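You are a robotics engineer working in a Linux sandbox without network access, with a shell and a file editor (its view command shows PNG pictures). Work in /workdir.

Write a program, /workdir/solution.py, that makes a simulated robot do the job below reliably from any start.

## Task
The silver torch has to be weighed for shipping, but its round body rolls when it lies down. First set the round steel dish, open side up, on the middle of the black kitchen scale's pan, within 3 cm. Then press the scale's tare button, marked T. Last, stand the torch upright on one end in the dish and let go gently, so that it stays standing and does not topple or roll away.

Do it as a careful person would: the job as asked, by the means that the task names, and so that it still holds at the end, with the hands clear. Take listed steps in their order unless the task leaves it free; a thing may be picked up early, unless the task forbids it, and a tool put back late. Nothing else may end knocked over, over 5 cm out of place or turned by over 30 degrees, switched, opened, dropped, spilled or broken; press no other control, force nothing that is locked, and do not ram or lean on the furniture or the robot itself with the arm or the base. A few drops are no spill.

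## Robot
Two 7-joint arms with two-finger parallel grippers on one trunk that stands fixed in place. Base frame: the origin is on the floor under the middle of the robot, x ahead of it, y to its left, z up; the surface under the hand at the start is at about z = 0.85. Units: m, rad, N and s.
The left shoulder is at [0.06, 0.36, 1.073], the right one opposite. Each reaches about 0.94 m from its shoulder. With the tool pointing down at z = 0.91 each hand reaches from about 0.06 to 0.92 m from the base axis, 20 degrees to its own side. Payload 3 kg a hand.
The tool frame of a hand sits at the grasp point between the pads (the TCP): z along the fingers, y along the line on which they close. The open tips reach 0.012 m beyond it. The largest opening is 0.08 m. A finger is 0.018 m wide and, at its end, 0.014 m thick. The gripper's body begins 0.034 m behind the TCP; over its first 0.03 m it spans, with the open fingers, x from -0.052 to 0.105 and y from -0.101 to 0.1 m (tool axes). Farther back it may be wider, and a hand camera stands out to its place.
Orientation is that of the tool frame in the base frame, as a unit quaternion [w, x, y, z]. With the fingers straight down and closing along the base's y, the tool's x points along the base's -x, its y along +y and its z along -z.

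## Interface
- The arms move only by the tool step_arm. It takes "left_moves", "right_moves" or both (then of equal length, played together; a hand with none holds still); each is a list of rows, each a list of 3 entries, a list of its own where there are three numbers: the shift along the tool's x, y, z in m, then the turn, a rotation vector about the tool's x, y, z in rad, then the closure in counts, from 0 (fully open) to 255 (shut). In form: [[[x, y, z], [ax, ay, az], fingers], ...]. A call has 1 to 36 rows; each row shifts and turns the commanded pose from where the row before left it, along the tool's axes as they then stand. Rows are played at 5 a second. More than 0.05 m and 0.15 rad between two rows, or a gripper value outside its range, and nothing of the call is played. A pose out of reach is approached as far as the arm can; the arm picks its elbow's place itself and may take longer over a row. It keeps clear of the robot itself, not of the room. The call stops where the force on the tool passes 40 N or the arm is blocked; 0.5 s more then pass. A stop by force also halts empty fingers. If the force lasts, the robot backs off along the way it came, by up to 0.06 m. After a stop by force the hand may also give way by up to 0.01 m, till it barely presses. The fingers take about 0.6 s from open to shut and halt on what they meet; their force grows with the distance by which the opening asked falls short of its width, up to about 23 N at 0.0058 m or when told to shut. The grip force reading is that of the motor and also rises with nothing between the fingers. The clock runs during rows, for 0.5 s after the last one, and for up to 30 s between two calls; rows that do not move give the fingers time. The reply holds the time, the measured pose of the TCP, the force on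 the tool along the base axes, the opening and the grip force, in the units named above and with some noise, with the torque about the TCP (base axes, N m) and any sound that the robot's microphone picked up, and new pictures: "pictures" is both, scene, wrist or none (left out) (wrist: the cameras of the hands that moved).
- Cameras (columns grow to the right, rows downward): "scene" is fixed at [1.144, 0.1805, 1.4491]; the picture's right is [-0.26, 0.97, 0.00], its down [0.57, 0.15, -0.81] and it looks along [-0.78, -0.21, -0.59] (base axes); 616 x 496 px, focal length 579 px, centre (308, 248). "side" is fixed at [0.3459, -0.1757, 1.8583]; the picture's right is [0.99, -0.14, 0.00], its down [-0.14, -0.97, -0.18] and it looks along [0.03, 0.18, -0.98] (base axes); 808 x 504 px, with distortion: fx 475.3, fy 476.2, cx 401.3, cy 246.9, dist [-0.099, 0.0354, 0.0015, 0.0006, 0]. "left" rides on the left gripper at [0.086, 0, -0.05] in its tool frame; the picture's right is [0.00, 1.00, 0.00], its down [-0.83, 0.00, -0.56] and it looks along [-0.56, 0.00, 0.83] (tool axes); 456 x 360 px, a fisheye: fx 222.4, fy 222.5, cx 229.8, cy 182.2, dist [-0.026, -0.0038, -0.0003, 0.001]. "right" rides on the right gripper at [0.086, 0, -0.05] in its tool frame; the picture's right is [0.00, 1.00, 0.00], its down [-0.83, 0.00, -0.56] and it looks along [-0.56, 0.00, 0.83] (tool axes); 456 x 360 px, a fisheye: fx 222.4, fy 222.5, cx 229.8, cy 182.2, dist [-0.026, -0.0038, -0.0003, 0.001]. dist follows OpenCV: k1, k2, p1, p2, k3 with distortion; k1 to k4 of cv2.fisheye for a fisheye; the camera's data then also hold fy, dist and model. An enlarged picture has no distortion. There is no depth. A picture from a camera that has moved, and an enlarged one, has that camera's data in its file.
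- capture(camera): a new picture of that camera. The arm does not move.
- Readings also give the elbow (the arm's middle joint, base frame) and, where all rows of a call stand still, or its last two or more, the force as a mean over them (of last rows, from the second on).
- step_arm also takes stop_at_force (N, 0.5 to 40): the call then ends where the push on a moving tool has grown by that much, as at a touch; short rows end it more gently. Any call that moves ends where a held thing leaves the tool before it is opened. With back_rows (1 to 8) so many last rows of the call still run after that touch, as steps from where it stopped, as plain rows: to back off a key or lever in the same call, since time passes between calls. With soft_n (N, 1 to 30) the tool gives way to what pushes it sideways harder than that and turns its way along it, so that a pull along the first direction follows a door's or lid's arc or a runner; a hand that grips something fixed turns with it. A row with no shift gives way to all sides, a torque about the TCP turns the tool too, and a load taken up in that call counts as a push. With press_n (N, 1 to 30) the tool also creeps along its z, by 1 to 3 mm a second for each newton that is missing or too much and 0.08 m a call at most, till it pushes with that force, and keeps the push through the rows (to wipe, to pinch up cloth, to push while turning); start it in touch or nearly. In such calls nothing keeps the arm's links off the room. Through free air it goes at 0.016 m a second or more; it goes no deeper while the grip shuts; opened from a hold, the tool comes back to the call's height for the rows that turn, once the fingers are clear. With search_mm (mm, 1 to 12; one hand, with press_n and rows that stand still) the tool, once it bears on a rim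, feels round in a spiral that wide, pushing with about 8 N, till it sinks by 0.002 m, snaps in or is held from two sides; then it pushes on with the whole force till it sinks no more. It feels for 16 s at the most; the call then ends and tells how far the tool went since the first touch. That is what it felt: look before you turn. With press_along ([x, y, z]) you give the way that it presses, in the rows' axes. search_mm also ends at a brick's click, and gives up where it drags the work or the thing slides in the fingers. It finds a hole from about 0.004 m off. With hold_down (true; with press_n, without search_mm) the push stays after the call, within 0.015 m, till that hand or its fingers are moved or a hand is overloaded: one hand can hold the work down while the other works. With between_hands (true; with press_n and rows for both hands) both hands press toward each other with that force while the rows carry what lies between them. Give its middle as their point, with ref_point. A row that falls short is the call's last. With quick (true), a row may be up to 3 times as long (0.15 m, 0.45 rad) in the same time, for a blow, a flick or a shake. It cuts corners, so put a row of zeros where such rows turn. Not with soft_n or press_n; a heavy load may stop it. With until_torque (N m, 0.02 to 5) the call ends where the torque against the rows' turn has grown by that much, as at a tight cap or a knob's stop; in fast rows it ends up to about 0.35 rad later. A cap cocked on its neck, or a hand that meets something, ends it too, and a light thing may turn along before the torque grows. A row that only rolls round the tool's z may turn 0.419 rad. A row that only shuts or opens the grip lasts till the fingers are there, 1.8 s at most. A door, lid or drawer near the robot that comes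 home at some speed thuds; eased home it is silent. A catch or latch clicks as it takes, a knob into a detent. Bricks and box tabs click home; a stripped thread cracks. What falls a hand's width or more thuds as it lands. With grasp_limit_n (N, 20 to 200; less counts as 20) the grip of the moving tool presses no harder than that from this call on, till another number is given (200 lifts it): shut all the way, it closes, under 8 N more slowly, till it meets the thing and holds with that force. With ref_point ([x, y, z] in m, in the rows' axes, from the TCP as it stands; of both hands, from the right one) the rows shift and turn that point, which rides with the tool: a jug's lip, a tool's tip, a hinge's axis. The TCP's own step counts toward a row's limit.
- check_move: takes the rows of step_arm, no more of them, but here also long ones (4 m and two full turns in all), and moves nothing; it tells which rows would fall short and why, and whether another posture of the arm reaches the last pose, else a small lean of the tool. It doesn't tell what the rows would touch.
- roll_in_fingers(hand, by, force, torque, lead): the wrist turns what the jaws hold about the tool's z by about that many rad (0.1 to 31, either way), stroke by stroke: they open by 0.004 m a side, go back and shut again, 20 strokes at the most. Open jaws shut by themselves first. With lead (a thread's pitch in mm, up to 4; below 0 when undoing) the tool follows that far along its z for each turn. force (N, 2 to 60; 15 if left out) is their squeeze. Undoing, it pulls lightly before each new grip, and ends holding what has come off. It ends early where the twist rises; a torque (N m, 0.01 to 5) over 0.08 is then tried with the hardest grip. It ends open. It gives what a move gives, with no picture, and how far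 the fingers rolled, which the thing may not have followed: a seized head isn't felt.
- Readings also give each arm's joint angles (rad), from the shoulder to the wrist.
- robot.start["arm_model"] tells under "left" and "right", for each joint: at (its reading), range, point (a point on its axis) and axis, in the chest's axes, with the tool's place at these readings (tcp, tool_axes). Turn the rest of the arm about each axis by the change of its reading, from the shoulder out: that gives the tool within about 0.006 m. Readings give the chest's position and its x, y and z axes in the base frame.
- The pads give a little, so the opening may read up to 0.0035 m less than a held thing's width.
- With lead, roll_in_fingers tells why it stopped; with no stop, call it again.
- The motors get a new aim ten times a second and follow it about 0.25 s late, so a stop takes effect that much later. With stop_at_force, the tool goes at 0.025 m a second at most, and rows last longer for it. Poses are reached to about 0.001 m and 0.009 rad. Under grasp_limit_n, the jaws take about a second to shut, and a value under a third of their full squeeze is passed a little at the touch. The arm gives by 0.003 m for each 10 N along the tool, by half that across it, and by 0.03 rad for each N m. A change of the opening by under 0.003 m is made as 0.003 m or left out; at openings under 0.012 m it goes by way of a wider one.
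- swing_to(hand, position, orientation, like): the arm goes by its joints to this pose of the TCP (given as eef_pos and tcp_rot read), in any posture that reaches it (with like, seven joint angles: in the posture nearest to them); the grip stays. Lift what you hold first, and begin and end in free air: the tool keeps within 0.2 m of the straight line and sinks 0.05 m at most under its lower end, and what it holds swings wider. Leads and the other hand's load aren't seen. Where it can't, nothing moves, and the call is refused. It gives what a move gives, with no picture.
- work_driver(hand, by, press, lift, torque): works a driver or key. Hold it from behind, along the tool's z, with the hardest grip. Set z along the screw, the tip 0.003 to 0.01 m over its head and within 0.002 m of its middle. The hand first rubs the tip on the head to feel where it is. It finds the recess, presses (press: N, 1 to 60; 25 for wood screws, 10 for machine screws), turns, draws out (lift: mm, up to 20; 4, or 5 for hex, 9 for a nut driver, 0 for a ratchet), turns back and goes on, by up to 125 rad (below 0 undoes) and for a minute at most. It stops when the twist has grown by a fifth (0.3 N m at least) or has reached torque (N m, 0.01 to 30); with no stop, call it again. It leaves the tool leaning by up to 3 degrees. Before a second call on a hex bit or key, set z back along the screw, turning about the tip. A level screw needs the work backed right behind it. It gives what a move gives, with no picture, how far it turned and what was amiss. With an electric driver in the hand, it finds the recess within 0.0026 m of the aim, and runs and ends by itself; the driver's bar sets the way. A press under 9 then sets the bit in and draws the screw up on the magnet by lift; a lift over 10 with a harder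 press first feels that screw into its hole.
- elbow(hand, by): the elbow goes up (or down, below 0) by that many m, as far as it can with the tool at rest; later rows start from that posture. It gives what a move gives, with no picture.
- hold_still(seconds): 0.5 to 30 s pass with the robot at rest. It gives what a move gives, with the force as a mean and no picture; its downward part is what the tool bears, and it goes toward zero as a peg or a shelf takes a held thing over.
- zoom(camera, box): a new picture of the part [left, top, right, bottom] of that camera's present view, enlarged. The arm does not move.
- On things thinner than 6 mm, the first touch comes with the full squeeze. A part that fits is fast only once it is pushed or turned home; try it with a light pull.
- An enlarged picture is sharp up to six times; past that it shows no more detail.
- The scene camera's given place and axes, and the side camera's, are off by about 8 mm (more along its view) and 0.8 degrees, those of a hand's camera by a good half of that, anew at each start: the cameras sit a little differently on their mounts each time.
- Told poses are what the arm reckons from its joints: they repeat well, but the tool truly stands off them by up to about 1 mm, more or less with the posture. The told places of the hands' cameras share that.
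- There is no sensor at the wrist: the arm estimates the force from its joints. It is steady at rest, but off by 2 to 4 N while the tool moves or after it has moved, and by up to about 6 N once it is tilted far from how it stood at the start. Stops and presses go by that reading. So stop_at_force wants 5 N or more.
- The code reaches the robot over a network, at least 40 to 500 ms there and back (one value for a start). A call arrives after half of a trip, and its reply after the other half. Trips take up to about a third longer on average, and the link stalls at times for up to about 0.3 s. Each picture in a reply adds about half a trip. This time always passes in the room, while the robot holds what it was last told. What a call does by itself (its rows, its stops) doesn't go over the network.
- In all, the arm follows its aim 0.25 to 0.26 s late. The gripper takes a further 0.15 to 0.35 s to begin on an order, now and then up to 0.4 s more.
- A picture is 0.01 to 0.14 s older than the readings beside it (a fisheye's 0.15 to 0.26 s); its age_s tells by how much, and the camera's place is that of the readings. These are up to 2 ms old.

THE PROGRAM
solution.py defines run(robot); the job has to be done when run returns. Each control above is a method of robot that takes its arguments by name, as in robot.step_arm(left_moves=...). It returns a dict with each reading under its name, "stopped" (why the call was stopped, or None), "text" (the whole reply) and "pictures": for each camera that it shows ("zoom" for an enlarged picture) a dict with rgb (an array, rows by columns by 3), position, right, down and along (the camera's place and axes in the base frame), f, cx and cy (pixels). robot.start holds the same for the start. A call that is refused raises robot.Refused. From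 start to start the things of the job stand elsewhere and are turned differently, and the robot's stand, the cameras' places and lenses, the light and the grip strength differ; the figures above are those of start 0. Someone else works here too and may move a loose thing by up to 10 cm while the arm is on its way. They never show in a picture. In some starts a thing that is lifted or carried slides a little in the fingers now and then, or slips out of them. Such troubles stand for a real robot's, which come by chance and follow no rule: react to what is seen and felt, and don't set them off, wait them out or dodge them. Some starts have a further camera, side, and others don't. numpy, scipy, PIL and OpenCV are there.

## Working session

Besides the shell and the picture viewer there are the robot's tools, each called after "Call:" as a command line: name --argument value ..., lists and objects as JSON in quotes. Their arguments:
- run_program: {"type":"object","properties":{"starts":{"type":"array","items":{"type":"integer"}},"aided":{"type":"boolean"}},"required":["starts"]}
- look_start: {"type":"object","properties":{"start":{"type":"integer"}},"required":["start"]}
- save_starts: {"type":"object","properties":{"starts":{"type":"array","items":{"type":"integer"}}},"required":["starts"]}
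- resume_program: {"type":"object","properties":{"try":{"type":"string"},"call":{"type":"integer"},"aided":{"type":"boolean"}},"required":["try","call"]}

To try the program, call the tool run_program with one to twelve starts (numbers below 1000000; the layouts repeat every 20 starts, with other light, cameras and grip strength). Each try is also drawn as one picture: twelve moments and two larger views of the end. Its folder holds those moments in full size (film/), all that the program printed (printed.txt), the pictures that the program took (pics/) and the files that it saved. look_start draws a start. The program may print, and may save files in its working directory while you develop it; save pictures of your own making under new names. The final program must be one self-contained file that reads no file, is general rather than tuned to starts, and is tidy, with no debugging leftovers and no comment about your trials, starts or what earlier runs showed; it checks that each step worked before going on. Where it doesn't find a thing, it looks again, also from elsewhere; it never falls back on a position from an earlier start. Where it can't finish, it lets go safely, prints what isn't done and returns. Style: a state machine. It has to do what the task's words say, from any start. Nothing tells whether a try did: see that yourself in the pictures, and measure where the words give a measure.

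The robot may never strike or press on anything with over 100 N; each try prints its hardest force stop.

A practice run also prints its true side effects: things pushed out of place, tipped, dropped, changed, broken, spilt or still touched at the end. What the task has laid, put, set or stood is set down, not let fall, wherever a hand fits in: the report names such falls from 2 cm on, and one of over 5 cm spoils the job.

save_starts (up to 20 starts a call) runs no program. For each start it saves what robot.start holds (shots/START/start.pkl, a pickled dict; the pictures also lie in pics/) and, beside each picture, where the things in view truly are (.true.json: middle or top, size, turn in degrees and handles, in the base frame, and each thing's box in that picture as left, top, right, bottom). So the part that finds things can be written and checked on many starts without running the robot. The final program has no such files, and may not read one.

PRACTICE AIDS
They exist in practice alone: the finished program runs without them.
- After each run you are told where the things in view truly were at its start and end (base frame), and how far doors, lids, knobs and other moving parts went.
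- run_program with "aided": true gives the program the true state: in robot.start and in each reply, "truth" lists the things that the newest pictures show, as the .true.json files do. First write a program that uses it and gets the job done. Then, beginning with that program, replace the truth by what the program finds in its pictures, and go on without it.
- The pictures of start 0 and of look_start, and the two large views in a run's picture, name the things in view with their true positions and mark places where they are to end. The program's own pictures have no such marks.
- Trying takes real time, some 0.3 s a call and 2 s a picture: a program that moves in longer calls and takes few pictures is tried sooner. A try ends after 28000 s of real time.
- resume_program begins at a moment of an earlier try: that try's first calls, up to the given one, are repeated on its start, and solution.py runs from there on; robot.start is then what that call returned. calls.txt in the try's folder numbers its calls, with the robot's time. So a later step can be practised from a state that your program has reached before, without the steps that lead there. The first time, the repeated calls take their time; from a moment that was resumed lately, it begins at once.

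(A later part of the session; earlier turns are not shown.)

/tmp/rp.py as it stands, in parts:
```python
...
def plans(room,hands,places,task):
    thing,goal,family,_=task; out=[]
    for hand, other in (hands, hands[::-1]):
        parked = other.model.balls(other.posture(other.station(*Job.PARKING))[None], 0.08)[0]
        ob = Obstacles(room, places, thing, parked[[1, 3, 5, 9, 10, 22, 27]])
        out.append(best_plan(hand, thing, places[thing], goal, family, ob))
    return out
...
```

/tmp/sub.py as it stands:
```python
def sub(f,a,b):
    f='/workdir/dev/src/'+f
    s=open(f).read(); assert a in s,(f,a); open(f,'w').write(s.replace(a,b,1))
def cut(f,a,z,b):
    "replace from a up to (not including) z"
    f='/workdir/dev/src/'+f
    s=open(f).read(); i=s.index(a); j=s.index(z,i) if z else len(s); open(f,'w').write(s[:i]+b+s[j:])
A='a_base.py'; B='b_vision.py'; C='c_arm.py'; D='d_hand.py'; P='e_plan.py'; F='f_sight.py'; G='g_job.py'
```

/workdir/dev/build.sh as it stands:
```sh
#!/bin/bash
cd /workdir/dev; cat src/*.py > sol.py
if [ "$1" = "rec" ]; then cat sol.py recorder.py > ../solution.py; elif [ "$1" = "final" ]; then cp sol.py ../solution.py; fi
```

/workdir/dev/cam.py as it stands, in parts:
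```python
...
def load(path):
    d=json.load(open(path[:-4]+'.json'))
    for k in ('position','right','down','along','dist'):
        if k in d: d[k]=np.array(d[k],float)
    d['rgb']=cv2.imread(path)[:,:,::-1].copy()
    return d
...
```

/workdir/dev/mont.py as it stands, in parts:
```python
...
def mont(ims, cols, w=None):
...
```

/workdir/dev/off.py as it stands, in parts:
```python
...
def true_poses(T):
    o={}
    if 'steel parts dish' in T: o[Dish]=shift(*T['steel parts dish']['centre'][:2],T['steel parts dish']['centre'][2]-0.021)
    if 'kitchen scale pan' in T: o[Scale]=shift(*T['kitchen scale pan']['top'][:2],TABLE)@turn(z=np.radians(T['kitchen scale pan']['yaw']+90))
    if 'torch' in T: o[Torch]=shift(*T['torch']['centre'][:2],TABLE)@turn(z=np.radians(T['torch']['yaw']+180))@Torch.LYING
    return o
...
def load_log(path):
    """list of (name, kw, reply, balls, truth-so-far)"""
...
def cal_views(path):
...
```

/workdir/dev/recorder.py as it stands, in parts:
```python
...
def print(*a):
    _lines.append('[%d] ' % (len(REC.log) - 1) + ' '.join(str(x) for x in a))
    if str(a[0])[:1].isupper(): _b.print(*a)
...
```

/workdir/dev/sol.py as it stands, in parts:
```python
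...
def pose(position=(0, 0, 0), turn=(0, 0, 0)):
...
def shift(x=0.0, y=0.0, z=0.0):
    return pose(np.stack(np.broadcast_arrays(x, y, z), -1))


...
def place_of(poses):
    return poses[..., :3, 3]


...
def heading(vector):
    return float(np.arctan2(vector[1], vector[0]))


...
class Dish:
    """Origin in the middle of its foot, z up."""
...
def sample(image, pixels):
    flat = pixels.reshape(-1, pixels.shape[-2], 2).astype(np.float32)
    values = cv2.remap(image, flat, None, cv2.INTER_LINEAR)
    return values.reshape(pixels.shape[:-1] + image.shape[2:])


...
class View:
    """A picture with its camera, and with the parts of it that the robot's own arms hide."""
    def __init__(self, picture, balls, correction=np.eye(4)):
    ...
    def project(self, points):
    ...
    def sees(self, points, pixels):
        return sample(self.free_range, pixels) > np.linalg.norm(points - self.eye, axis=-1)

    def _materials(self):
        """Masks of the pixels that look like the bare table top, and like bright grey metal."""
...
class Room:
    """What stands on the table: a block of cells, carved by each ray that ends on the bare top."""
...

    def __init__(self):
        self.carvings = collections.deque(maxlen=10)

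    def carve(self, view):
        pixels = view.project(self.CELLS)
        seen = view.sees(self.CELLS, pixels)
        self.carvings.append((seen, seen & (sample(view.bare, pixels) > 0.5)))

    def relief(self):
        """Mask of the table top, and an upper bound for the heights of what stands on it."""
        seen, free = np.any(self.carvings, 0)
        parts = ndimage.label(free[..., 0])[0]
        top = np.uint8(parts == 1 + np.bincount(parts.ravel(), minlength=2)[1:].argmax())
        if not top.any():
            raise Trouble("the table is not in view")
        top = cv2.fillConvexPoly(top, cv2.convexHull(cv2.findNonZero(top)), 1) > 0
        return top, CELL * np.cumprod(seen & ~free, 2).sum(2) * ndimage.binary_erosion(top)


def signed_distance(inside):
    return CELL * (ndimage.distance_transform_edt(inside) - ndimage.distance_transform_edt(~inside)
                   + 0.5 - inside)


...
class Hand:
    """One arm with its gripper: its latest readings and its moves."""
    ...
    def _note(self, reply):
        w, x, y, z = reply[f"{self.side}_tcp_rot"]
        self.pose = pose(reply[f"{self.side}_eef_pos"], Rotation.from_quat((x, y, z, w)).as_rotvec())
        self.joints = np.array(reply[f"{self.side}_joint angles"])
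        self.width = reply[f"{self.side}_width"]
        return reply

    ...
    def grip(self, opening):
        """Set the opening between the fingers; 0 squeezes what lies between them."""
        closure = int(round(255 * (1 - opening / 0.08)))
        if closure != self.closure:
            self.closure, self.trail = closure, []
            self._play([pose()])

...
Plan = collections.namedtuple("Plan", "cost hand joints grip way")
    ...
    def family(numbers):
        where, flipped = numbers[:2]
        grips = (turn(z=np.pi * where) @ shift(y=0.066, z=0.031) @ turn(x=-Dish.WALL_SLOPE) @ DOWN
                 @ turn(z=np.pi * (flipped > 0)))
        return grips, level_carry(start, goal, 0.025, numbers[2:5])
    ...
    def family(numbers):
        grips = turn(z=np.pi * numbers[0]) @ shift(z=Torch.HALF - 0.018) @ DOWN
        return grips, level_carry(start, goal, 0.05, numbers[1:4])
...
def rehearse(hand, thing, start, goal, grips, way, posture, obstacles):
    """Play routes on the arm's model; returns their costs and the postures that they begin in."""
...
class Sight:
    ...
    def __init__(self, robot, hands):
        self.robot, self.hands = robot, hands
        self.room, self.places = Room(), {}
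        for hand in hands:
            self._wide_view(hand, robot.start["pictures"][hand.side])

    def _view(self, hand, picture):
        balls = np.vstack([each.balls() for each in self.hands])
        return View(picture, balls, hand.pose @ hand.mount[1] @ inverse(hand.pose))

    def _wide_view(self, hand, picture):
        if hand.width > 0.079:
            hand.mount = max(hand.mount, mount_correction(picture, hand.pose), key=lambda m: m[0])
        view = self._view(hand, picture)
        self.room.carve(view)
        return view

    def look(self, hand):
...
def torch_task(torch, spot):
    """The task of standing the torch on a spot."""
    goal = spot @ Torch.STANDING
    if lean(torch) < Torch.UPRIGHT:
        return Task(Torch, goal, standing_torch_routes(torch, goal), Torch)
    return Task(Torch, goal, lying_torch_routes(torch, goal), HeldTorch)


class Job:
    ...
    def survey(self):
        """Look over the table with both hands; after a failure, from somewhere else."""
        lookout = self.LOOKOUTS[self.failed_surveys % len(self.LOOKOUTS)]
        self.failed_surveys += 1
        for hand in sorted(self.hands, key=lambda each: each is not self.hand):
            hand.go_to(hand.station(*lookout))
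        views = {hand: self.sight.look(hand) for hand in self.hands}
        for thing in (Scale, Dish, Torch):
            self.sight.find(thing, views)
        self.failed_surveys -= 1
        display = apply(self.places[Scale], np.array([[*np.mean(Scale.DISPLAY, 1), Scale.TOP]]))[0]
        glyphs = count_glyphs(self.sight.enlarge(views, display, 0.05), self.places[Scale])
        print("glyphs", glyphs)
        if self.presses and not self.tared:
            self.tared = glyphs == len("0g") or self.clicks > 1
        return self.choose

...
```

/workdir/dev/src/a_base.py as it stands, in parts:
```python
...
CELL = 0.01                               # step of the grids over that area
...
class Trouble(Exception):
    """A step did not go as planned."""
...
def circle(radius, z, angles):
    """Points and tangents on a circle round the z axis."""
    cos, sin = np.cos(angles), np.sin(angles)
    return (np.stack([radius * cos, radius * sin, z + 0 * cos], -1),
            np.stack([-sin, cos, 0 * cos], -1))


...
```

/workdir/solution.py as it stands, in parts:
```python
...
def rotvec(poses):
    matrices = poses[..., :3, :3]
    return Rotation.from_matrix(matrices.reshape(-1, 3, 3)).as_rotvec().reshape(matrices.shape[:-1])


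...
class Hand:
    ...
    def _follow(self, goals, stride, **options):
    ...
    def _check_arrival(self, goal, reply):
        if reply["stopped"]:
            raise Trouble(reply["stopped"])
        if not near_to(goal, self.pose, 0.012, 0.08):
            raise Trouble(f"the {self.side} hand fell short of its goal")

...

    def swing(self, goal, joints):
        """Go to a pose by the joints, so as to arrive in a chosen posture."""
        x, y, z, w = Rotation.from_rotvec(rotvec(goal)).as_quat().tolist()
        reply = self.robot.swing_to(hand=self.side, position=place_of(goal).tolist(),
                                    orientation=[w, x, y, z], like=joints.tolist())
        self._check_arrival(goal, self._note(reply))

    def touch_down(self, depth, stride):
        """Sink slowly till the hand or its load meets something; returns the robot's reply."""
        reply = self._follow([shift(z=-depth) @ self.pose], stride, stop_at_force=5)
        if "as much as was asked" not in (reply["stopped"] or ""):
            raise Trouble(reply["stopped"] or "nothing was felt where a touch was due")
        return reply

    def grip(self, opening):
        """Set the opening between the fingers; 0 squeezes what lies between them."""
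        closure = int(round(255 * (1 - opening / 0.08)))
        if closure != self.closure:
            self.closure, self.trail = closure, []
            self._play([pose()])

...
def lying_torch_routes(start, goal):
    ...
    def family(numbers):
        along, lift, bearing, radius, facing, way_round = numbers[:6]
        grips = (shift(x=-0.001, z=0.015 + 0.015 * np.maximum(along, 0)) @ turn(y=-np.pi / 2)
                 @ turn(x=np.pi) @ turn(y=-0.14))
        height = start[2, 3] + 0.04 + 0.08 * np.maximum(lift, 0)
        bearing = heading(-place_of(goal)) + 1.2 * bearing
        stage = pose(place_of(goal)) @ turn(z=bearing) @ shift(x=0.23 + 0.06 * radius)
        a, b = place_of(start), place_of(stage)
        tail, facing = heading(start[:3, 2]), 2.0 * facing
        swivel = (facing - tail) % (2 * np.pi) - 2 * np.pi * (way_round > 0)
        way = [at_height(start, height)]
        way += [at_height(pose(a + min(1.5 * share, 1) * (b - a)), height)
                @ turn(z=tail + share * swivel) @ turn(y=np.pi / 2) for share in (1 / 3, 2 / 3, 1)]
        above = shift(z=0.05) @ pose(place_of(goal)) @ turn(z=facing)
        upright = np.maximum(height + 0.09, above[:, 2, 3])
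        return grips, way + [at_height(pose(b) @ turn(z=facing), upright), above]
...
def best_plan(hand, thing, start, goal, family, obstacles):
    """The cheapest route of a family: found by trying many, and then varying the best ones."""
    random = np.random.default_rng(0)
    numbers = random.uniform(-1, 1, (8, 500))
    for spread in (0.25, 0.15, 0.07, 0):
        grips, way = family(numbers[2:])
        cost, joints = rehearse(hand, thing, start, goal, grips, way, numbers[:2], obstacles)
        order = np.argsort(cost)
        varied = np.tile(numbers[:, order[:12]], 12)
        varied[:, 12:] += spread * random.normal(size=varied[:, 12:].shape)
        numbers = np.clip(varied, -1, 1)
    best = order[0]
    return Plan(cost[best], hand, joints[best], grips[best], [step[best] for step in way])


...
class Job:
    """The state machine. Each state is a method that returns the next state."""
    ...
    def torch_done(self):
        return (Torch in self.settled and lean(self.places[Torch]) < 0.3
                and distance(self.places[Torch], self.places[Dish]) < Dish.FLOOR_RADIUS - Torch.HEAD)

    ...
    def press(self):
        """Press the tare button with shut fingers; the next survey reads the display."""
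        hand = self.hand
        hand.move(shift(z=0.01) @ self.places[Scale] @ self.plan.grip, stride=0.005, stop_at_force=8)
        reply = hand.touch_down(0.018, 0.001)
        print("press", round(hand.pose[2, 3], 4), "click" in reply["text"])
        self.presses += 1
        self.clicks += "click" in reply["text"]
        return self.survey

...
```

View /tmp/x.png

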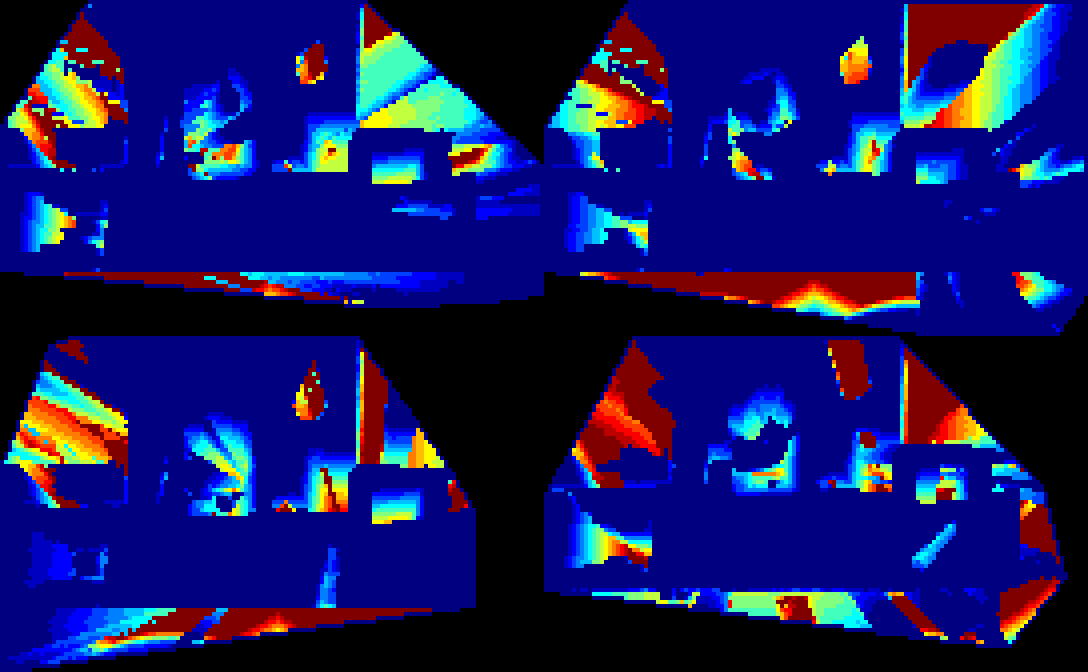

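```bash
cd /workdir/dev; cat > /tmp/m0.py <<'EOF'
import sys; sys.path.insert(0,'/workdir/dev')
from off import *
import glob,os
out=[]
for r in sorted(glob.glob('/workdir/runs/0*')):
    if not os.path.exists(r+'/detail.txt') or 'plan' not in open(r+'/detail.txt').read(): continue
    L=open(r+'/detail.txt').read().split('\n')
    idx=[int(l.split()[0][1:-1]) for l in L if ' plan ' in l]
    log=load_log(r); vs=[]
    for i,k,v,T in cal_views(r):
        if k!='zoom' and i<=idx[-1]:
            cam=dict(v.camera); cam['png']=cv2.imencode('.png',cam.pop('rgb'))[1]
            vs.append((i,cam,v.eye,v.axes,v.free_range.astype(np.float16)))
    out.append((os.path.basename(r),idx,vs,[log[i][4] for i in idx]))
pickle.dump(out,open('/tmp/M.pkl','wb'))
EOF
python /tmp/m0.py; cat >> off.py <<'EOF'
def map_runs():
    for n,idx,vs,Ts in pickle.load(open('/tmp/M.pkl','rb')):
        V=[]
        for i,cam,eye,axes,free in vs:
            cam=dict(cam); cam['rgb']=cv2.imdecode(cam.pop('png'),1)
            v=View(cam,np.zeros((0,4))); v.eye,v.axes,v.free_range=eye,axes,free.astype(np.float32); v.bare,v.metal=v._materials()[:2]; V.append((i,v))
        yield n[9:],idx,V,Ts
EOF
cat > /tmp/m1.py <<'EOF'
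import sys; sys.path.insert(0,'/workdir/dev')
from off import *
ims=[]
for n,idx,V,Ts in map_runs():
    if n in('59','50','46'):
        for i,v in V[:4]:
            im=v.rgb[:,:,::-1].copy(); im[v.bare>0.5]=(im[v.bare>0.5]*[0.7,1,0.7]).astype(np.uint8)
            ims.append(cv2.resize(im,None,fx=0.75,fy=0.75,interpolation=cv2.INTER_AREA))
cv2.imwrite('/tmp/x.png',mont(ims,4))
EOF
python /tmp/m1.py
```

```text
(no output)
```

View /tmp/x.png

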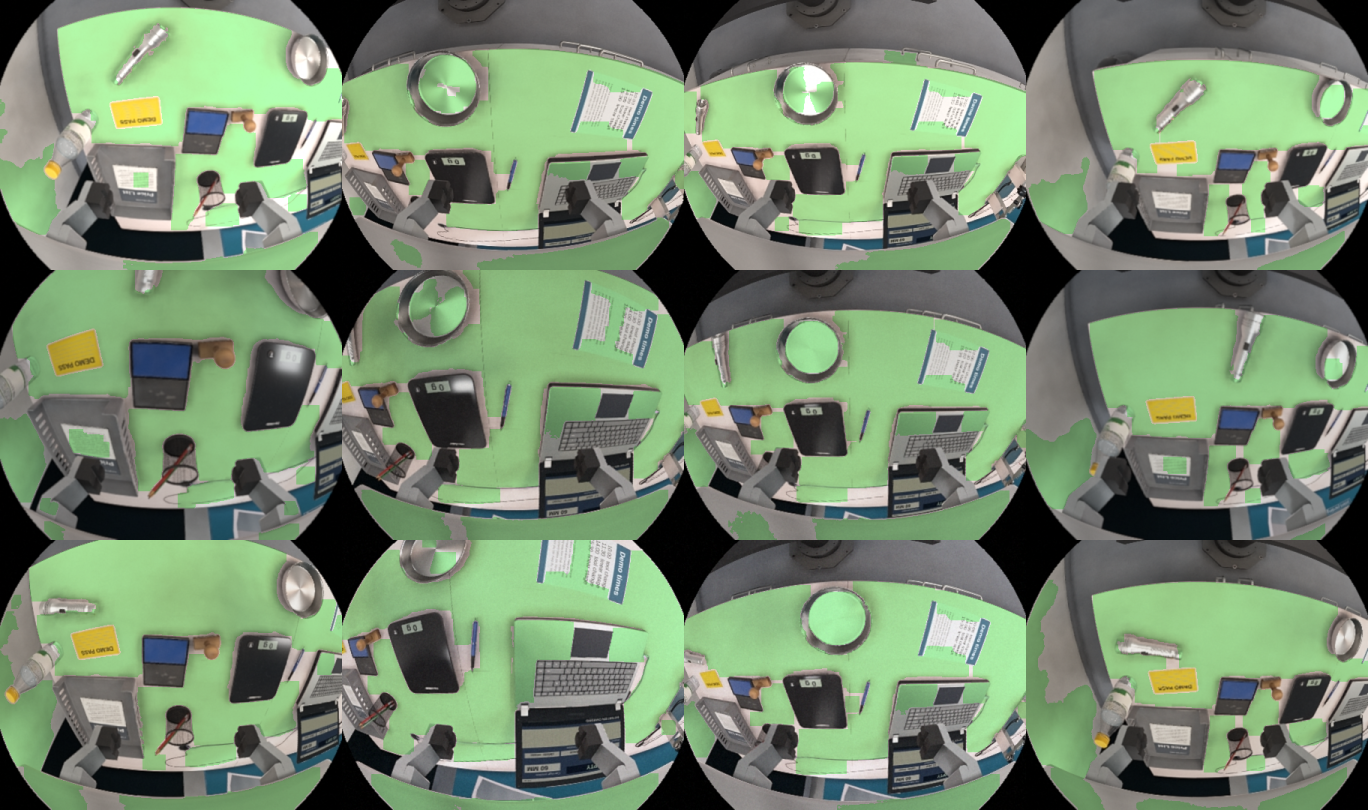

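```bash
cd /workdir/dev; cat > /tmp/e1.py <<'EOF'
from sub import *
cut(B,'        seen, free = np.any(self.carvings, 0)','def signed_distance','''        seen, free = np.sum(self.carvings, 0)
        parts = ndimage.label(ndimage.binary_opening(2 * free[..., 0] > seen[..., 0], iterations=2))[0]
        sizes = np.bincount(parts.ravel(), minlength=2)[1:]
        if not sizes.any():
            raise Trouble("the table is not in view")
        top = np.uint8(np.isin(parts, 1 + np.flatnonzero(sizes > 0.25 * sizes.max())))
        top = cv2.fillConvexPoly(top, cv2.convexHull(cv2.findNonZero(top)), 1) > 0
        heights = CELL * np.cumprod((seen > 0) & (free == 0), 2).sum(2)
        return top, heights * ndimage.binary_erosion(top)


''')
EOF
PYTHONPATH=/tmp python /tmp/e1.py; ./build.sh
cat > /tmp/m2.py <<'EOF'
import sys; sys.path.insert(0,'/workdir/dev')
from off import *
ims=[]; mode=sys.argv[1]
for n,idx,V,Ts in map_runs():
    room=Room()
    for i,v in V:
        if mode=='all' or v.eye[2]>1.08: room.carve(v)
    top,h=room.relief(); im=cv2.applyColorMap(np.uint8(np.clip(h*1200,0,255)),cv2.COLORMAP_JET); im[~top]=0
    b=np.array(Ts[-1]['kitchen scale pan']['top'][:2])+(-0.088,-0.591); c=(b-[0.16,-0.68])/CELL
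    im=cv2.resize(im,None,fx=2,fy=2,interpolation=0); cv2.circle(im,(int(c[1]*2),int(c[0]*2)),9,(255,255,255)); im=im[::-1,::-1].copy()
    cv2.putText(im,n,(2,12),0,0.45,(255,255,255)); ims.append(im)
cv2.imwrite('/tmp/x%s.png'%mode,mont(ims,5))
EOF
python /tmp/m2.py all & python /tmp/m2.py high; wait
```

```text
(no output)
```

View /tmp/xall.png

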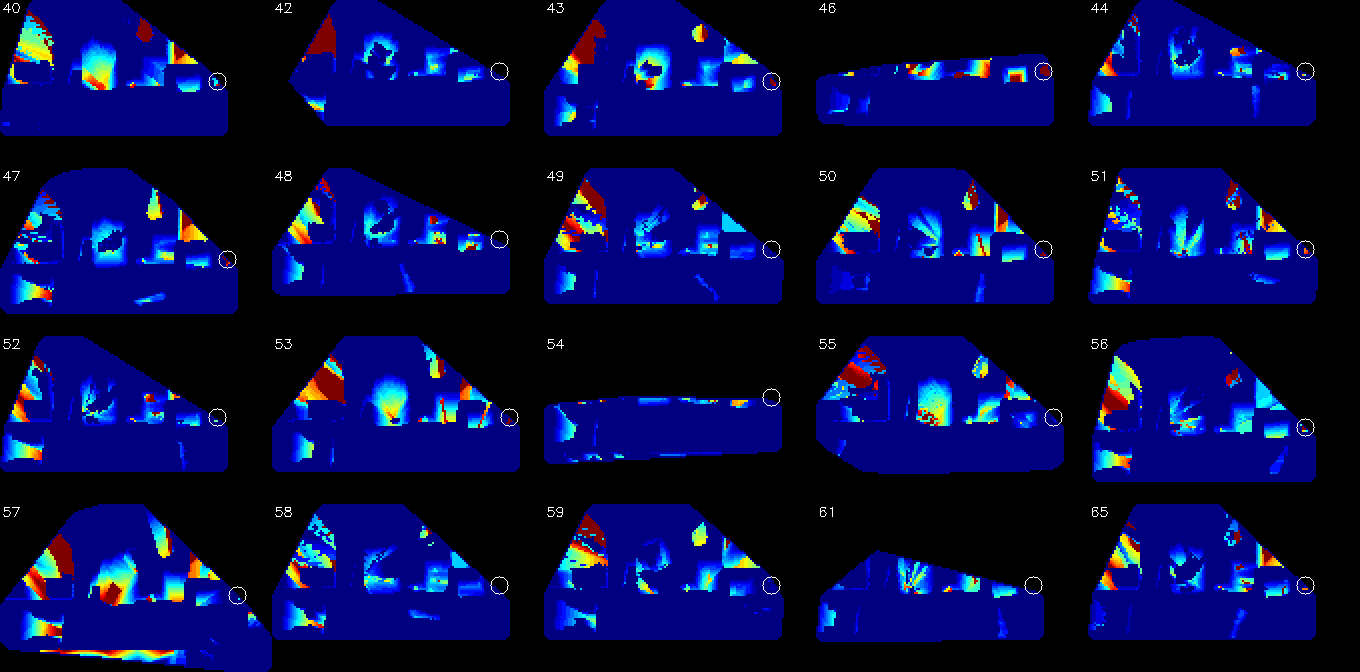

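View /tmp/xhigh.png

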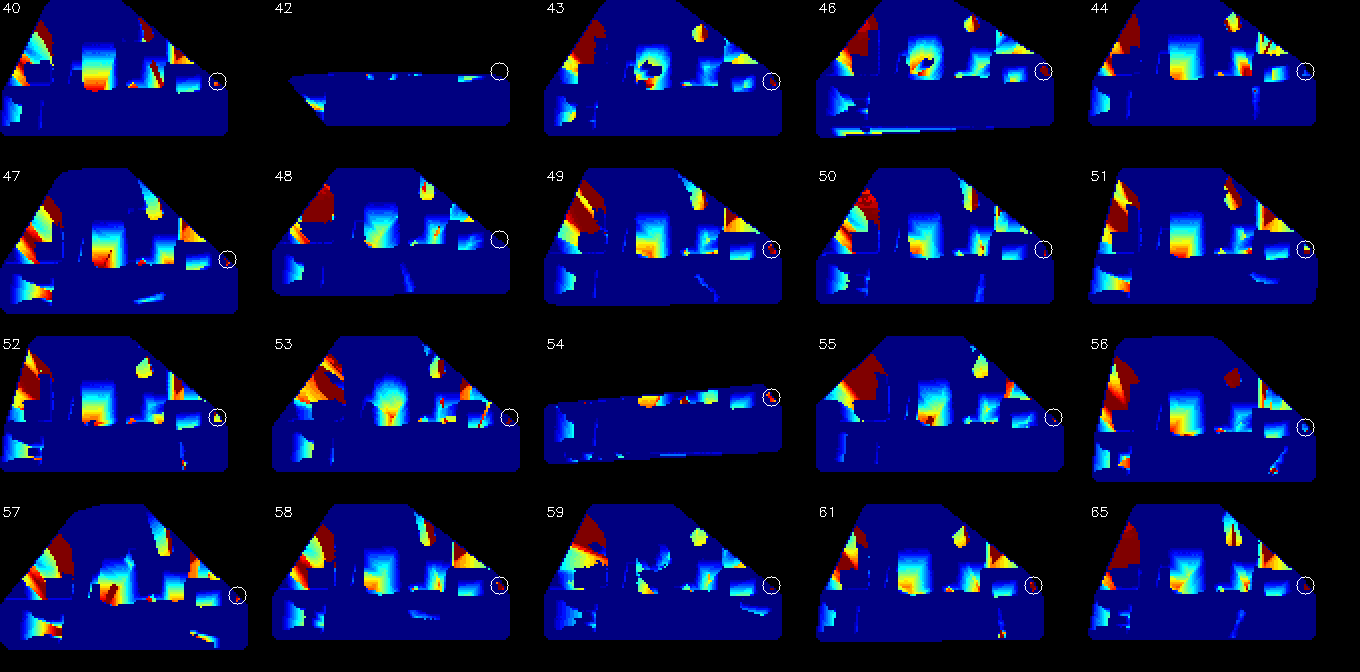

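```bash
cd /workdir/dev; cat > /tmp/e1.py <<'EOF'
from sub import *
cut(B,'    def __init__(self):\n        self.carvings','def signed_distance','''    def __init__(self):
        self.seen, self.free = np.zeros((2,) + self.CELLS.shape[:3], int)     # in how many views

    def carve(self, view):
        pixels = view.project(self.CELLS)
        seen = view.sees(self.CELLS, pixels)
        self.seen += seen
        self.free += seen & (sample(view.bare, pixels) > 0.5)

    def relief(self):
        """Mask of the table top from its front edge on, and the greatest heights of its clutter."""
        bare = ndimage.binary_opening(2 * self.free[..., 0] > self.seen[..., 0], iterations=2)
        parts = ndimage.label(bare)[0]
        sizes = np.bincount(parts.ravel(), minlength=2)[1:]
        if not sizes.any():
            raise Trouble("the table is not in view")
        top = np.uint8(np.isin(parts, 1 + np.flatnonzero(sizes > 0.25 * sizes.max())))
        top = np.maximum.accumulate(cv2.fillConvexPoly(top, cv2.convexHull(cv2.findNonZero(top)), 1))
        heights = CELL * np.cumprod((self.seen > 0) & (self.free == 0), 2).sum(2)
        return top > 0, heights * ndimage.binary_erosion(top)


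''')
cut(F,'''        for hand in hands:
            self._wide_view''','    def _view','''        for hand in hands:
            self.room.carve(self._wide_view(hand, robot.start["pictures"][hand.side]))

''')
sub(F,'''        view = self._view(hand, picture)
        self.room.carve(view)
        return view
''','''        return self._view(hand, picture)
''')
sub(G,'''        for thing in (Scale, Dish, Torch):
''','''        for view in views.values():
            self.sight.room.carve(view)
        for thing in (Scale, Dish, Torch):
''')
EOF
PYTHONPATH=/tmp python /tmp/e1.py; ./build.sh; python /tmp/m2.py high
```

```text
(no output)
```

View /tmp/xhigh.png

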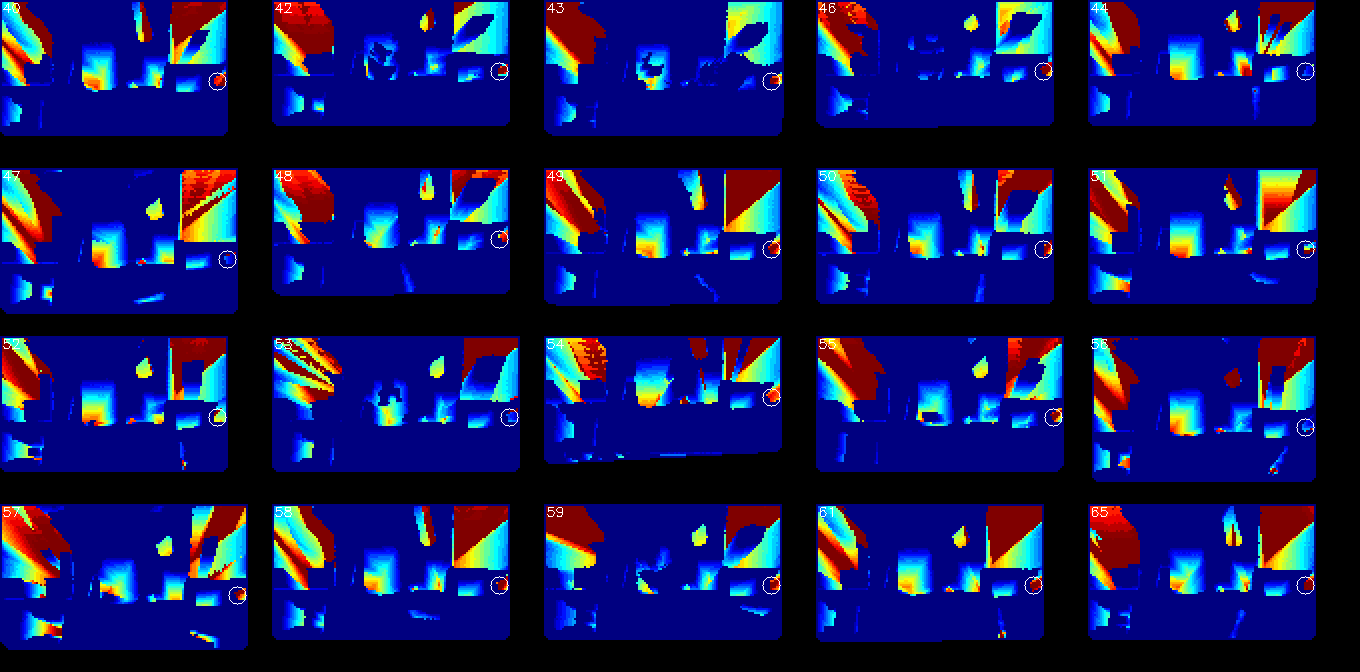

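```bash
cd /workdir/dev; cat > /tmp/m3.py <<'EOF'
import sys; sys.path.insert(0,'/workdir/dev'); sys.path.insert(0,'/tmp')
from off import *
import sol,glob
from rp import plans
S=[]
for n,idx,V,Ts in map_runs():
    r=glob.glob('/workdir/runs/*start'+n)[0]; log=load_log(r)
    L=[l for l in open(r+'/detail.txt') if ' plan ' in l]
    k=[j for j,l in enumerate(L) if '[-0.001  0.' in l][0]; up=idx[k]
    room=Room()
    for i,v in V:
        if i<=up and v.eye[2]>1.08 and v.axes[2][2]<-0.8: room.carve(v)
    class R: start=log[0][2]
    hands=[Hand(R,s) for s in('left','right')]
    for nn,kw,d,b,T in log[:up+1]:
        for h in hands:
            if h.side+'_eef_pos' in d: h._note(d)
    for h in hands: h.robot=None
    P=true_poses(Ts[k]); S.append((n,room,hands,{a.NAME:b for a,b in P.items()}))
pickle.dump(S,open('/tmp/S.pkl','wb'))
EOF
python /tmp/m3.py
cat > /tmp/m4.py <<'EOF'
import sys; sys.path.insert(0,'/workdir/dev'); sys.path.insert(0,'/tmp')
from off import *
import sol,rp
def big(hand, thing, start, goal, family, obstacles):
    random = np.random.default_rng(0)
    numbers = random.uniform(-1, 1, (8, 1500))
    for spread in (0.3, 0.25, 0.15, 0.1, 0.05, 0):
        grips, way = family(numbers[2:])
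        cost, joints = rehearse(hand, thing, start, goal, grips, way, numbers[:2], obstacles)
        order = np.argsort(cost)
        varied = np.tile(numbers[:, order[:20]], 12)
        varied[:, 20:] += spread * random.normal(size=varied[:, 20:].shape)
        numbers = np.clip(varied, -1, 1)
    best = order[0]
    return Plan(cost[best], hand, joints[best], grips[best], [step[best] for step in way])
if sys.argv[1]=='big': rp.best_plan=big
for n,room,hands,P in pickle.load(open('/tmp/S.pkl','rb')):
    P={k:P[k.NAME] for k in(Dish,Scale,Torch)}; t=time.time()
    task=torch_task(P[Torch],pose(place_of(P[Dish]))@shift(z=Dish.FLOOR))
    ps=rp.plans(room,hands,P,task); p=min(ps,key=lambda p:p.cost)
    print(n,[round(float(q.cost)) for q in ps],'%.3f'%p.grip[2,3],'h %.2f'%p.way[0][2,3],round(np.degrees(heading(p.way[-1][:3,0]))),'%.0fs'%(time.time()-t))
EOF
python /tmp/m4.py big > /tmp/b.txt & python /tmp/m4.py small > /tmp/s.txt; wait; paste /tmp/s.txt /tmp/b.txt
```

```text
40 [94, 29] 0.015 h 0.95 -24 2s	40 [90, 27] 0.015 h 0.92 -29 7s
42 [30, 29] 0.015 h 0.93 -28 3s	42 [30, 29] 0.015 h 0.92 -32 8s
43 [35, 34] 0.015 h 0.95 -31 3s	43 [36, 34] 0.015 h 0.95 -29 8s
46 [789, 35] 0.015 h 0.96 -35 3s	46 [787, 35] 0.015 h 0.96 -35 8s
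44 [27, 26] 0.015 h 0.93 -10 3s	44 [26, 26] 0.015 h 0.92 -26 8s
47 [29, 28] 0.015 h 0.92 -25 3s	47 [28, 28] 0.015 h 0.93 -30 8s
48 [27, 26] 0.015 h 0.92 -34 3s	48 [26, 26] 0.015 h 0.92 -30 8s
49 [27, 26] 0.015 h 0.92 -35 3s	49 [27, 26] 0.015 h 0.92 -37 8s
50 [29, 27] 0.015 h 0.92 -30 3s	50 [29, 27] 0.015 h 0.93 -32 8s
51 [45, 29] 0.015 h 0.93 -27 3s	51 [38, 29] 0.015 h 0.94 -26 8s
52 [27, 33] 0.015 h 0.93 -71 3s	52 [27, 31] 0.015 h 0.92 -70 6s
53 [43, 43] 0.026 h 0.97 5 3s	53 [43, 42] 0.030 h 0.95 -37 7s
54 [31, 61] 0.015 h 0.91 -52 3s	54 [29, 56] 0.015 h 0.92 6 7s
55 [1575, 26] 0.015 h 0.93 -31 3s	55 [1526, 26] 0.015 h 0.93 -39 7s
56 [71, 29] 0.015 h 0.96 -16 3s	56 [65, 28] 0.015 h 0.95 -28 7s
57 [27, 32] 0.015 h 0.93 20 3s	57 [27, 30] 0.015 h 0.92 23 7s
58 [29, 25] 0.015 h 0.93 -30 3s	58 [28, 25] 0.015 h 0.93 -32 7s
59 [69, 46] 0.015 h 0.96 -15 3s	59 [67, 45] 0.015 h 0.97 -40 6s
61 [46, 45] 0.015 h 0.96 -22 2s	61 [46, 44] 0.015 h 0.98 -29 6s
65 [26, 26] 0.015 h 0.92 -32 3s	65 [27, 26] 0.015 h 0.92 -30 6s
```

```bash
cd /workdir/dev; cat > /tmp/e1.py <<'EOF'
from sub import *
sub(P,'z=0.015 + 0.015 * np.maximum(along, 0)','z=0.013 + 0.01 * np.maximum(along, 0)')
sub(P,'(8, 500)','(8, 800)')
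cut(D,'    def swing(self','    def grip(self','''    def swing(self, goal, joints):
        """Go to a high pose by the joints, to arrive in a chosen posture; else in a straight line."""
        x, y, z, w = Rotation.from_rotvec(rotvec(goal)).as_quat().tolist()
        try:
            reply = self._note(self.robot.swing_to(hand=self.side, position=place_of(goal).tolist(),
                                                   orientation=[w, x, y, z], like=joints.tolist()))
        except self.robot.Refused:
            reply = self._follow([goal], 0.04)
        self._check_arrival(goal, reply)

    def touch_down(self, depth, stride, force=5):
        """Sink slowly till the hand or its load meets something; returns the robot's reply."""
        reply = self._follow([shift(z=-depth) @ self.pose], stride, stop_at_force=force)
        if "as much as was asked" not in (reply["stopped"] or ""):
            raise Trouble(reply["stopped"] or "nothing was felt where a touch was due")
        return reply

''')
sub(G,'hand.touch_down(0.018, 0.001)','hand.touch_down(0.02, 0.001, force=7)')
EOF
PYTHONPATH=/tmp python /tmp/e1.py; ./build.sh rec; cat > /tmp/inj1.py <<'EOF'

# ---- development only: the dish is set down off the middle first, with the torch stood in it
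_pan = Job.pan
_fake = {'on': True}
def pan(self):
    if self.torch_done(): _fake['on'] = False
    return _pan(self) @ shift(x=0.012 * _fake['on'], y=0.03 * _fake['on'])
Job.pan = pan
EOF
cat /tmp/inj1.py >> ../solution.py
```

```text
(no output)
```

Call:
run_program --starts '[56,53]' --aided true

```text
start 56: the program ran to its end; ended at 451 s after 267 calls; force stops 0; side effects: none; picture: runs/012_start56/film.png
truly, at the start (base frame, m): steel parts dish middle [0.365, 0.21, 0.871], turned 128.0 degrees; kitchen scale pan top [0.628, 0.181, 0.868], turned -87.0 degrees; kitchen scale tare button middle [0.527, 0.12, 0.869], slid to -0.0 (shut 0.0, open 0.002); torch middle [0.379, -0.283, 0.872], turned 147.0 degrees; parts dish top [0.365, 0.21, 0.864], turned 128.0 degrees; ink pad middle [0.59, -0.09, 0.858], turned -94.0 degrees; rubber stamp middle [0.53, 0.01, 0.889], turned -82.0 degrees; index card middle [0.53, -0.27, 0.851], turned -85.0 degrees; lid middle [0.54, -0.41, 1.06], turned -70.0 degrees; grey laptop right key middle [0.625, 0.473, 0.873], slid to -0.0 (shut 0.0, open 0.002); water bottle middle [0.54, -0.41, 0.956], turned -70.0 degrees; grey laptop down key middle [0.625, 0.491, 0.873], slid to -0.0 (shut 0.0, open 0.002); grey laptop end key middle [0.643, 0.473, 0.873], slid to -0.0 (shut 0.0, open 0.002); grey laptop up key middle [0.624, 0.509, 0.873], slid to -0.0 (shut 0.0, open 0.002); pen middle [0.59, 0.32, 0.855], turned -10.0 degrees; grey laptop pgdn key middle [0.66, 0.473, 0.873], slid to -0.0 (shut 0.0, open 0.002)
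truly, at the end (base frame, m): steel parts dish middle [0.631, 0.181, 0.889], turned 125.0 degrees; kitchen scale pan top [0.628, 0.181, 0.868], turned -87.0 degrees; kitchen scale tare button middle [0.527, 0.12, 0.869], slid to -0.0 (shut 0.0, open 0.002); torch middle [0.628, 0.181, 0.964], turned -31.0 degrees; parts dish top [0.631, 0.181, 0.882], turned 125.0 degrees; lid middle [0.54, -0.41, 1.06], turned -70.0 degrees; water bottle middle [0.54, -0.41, 0.956], turned -70.0 degrees; index card middle [0.53, -0.27, 0.851], turned -85.0 degrees; pen middle [0.59, 0.32, 0.855], turned -10.0 degrees; kitchen scale middle [0.61, 0.18, 0.859], turned -87.0 degrees; ink pad middle [0.59, -0.09, 0.858], turned -94.0 degrees; rubber stamp middle [0.53, 0.01, 0.889], turned -82.0 degrees; grey laptop right key middle [0.625, 0.473, 0.873], slid to -0.0 (shut 0.0, open 0.002); grey laptop down key middle [0.625, 0.491, 0.873], slid to -0.0 (shut 0.0, open 0.002); grey laptop end key middle [0.643, 0.473, 0.873], slid to -0.0 (shut 0.0, open 0.002)
truly, parts that move: kitchen scale tare button slides from 0 (shut) to 2 (open) mm: -0 at the start, -0 to 1.5 on the way, -0 at the end; grey laptop right key slides from 0 (shut) to 2 (open) mm: -0 at the start, -0 to -0 on the way, -0 at the end; grey laptop down key slides from 0 (shut) to 2 (open) mm: -0 at the start, -0 to -0 on the way, -0 at the end; grey laptop end key slides from 0 (shut) to 2 (open) mm: -0 at the start, -0 to -0 on the way, -0 at the end; grey laptop up key slides from 0 (shut) to 2 (open) mm: -0 at the start, -0 to -0 on the way, -0 at the end; grey laptop pgdn key slides from 0 (shut) to 2 (open) mm: -0 at the start, -0 to -0 on the way, -0 at the end; grey laptop shift key slides from 0 (shut)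 to 2 (open) mm: -0 at the start, -0 to -0 on the way, -0 at the end; grey laptop pgup key slides from 0 (shut) to 2 (open) mm: -0 at the start, -0 to -0 on the way, -0 at the end
Setback in take: stopped in row 11 (left hand): the force on the tool changed by as much as was asked; the commanded pose now lies on the row's line, as far along as the tool got
Setback in carry: the right hand fell short of its goal
Setback in carry: the right hand fell short of its goal
Setback in recover: the right hand fell short of its goal
Setback in recover: the right hand fell short of its goal
Setback in recover: the right hand fell short of its goal
Setback in recover: the right hand fell short of its goal
Setback in recover: the right hand fell short of its goal
Setback in recover: the right hand fell short of its goal
Setback in recover: stopped in row 3 (right hand): the held thing left the tool; the commanded pose is now the measured one
Setback in carry: stopped in row 12 (left hand): the held thing left the tool; the commanded pose is now the measured one
Done: the dish is on the pan, the scale is tared and the torch stands in the dish.

start 53: the program ran to its end; ended at 467 s after 252 calls; force stops 0; side effects: none; picture: runs/012_start53/film.png
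truly, at the start (base frame, m): steel parts dish middle [0.391, 0.077, 0.871], turned -112.0 degrees; kitchen scale pan top [0.678, 0.081, 0.868], turned -87.0 degrees; kitchen scale tare button middle [0.577, 0.02, 0.869], slid to -0.0 (shut 0.0, open 0.002); torch middle [0.469, -0.224, 0.872], turned -71.0 degrees; parts dish top [0.391, 0.077, 0.864], turned -112.0 degrees; ink pad middle [0.64, -0.19, 0.858], turned -94.0 degrees; rubber stamp middle [0.58, -0.09, 0.889], turned -82.0 degrees; pencil middle [0.823, -0.167, 0.927], turned -90.0 degrees; index card middle [0.58, -0.37, 0.851], turned -85.0 degrees; pencil middle [0.837, -0.167, 0.927], turned -90.0 degrees; grey laptop right key middle [0.675, 0.373, 0.873], slid to -0.0 (shut 0.0, open 0.002); pen middle [0.64, 0.22, 0.855], turned -10.0 degrees; grey laptop end key middle [0.693, 0.373, 0.873], slid to -0.0 (shut 0.0, open 0.002); grey laptop down key middle [0.675, 0.391, 0.873], slid to -0.0 (shut 0.0, open 0.002); grey laptop pgdn key middle [0.71, 0.373, 0.873], slid to -0.0 (shut 0.0, open 0.002); grey laptop pgup key middle [0.728, 0.373, 0.873], slid to -0.0 (shut 0.0, open 0.002)
truly, at the end (base frame, m): steel parts dish middle [0.696, 0.122, 0.889], turned -95.0 degrees; kitchen scale pan top [0.678, 0.081, 0.868], turned -87.0 degrees; kitchen scale tare button middle [0.577, 0.02, 0.869], slid to -0.0 (shut 0.0, open 0.002); torch middle [0.456, -0.218, 0.932], turned -96.0 degrees; parts dish top [0.696, 0.122, 0.882], turned -95.0 degrees; lid middle [0.59, -0.51, 1.06], turned -70.0 degrees; water bottle middle [0.59, -0.51, 0.956], turned -70.0 degrees; pen middle [0.64, 0.22, 0.855], turned -10.0 degrees; grey laptop pgup key middle [0.728, 0.373, 0.873], slid to -0.0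 (shut 0.0, open 0.002); grey laptop pgdn key middle [0.71, 0.373, 0.873], slid to -0.0 (shut 0.0, open 0.002); grey laptop home key middle [0.746, 0.374, 0.873], slid to -0.0 (shut 0.0, open 0.002); grey laptop end key middle [0.693, 0.373, 0.873], slid to -0.0 (shut 0.0, open 0.002); grey laptop delete key middle [0.761, 0.373, 0.873], slid to -0.0 (shut 0.0, open 0.002); grey laptop right key middle [0.675, 0.373, 0.873], slid to -0.0 (shut 0.0, open 0.002); kitchen scale middle [0.66, 0.08, 0.859], turned -87.0 degrees; grey laptop insert key middle [0.761, 0.39, 0.873], slid to -0.0 (shut 0.0, open 0.002)
truly, parts that move: kitchen scale tare button slides from 0 (shut) to 2 (open) mm: -0 at the start, -0 to 1.4 on the way, -0 at the end; grey laptop right key slides from 0 (shut) to 2 (open) mm: -0 at the start, -0 to -0 on the way, -0 at the end; grey laptop end key slides from 0 (shut) to 2 (open) mm: -0 at the start, -0 to -0 on the way, -0 at the end; grey laptop down key slides from 0 (shut) to 2 (open) mm: -0 at the start, -0 to -0 on the way, -0 at the end; grey laptop pgdn key slides from 0 (shut) to 2 (open) mm: -0 at the start, -0 to -0 on the way, -0 at the end; grey laptop pgup key slides from 0 (shut) to 2 (open) mm: -0 at the start, -0 to -0 on the way, -0 at the end; grey laptop up key slides from 0 (shut) to 2 (open) mm: -0 at the start, -0 to -0 on the way, -0 at the end; grey laptop left key slides from 0 (shut) to 2 (open) mm: -0 at the start, -0 to -0 on the way, -0 at the end
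Setback in carry: stopped in row 5 (right hand): the held thing left the tool; the commanded pose is now the measured one
Setback in close_in: the torch was not found
Setback in close_in: the torch was not found
Setback in close_in: the torch was not found
Setback in close_in: the torch was not found
Setback in close_in: the torch was not found
Setback in close_in: the torch was not found
Setback in carry: stopped in row 5 (left hand): the held thing left the tool; the commanded pose is now the measured one
Setback in carry: stopped in row 4 (left hand): the held thing left the tool; the commanded pose is now the measured one
Not done: dish on the pan, tare, torch standing in the dish
```

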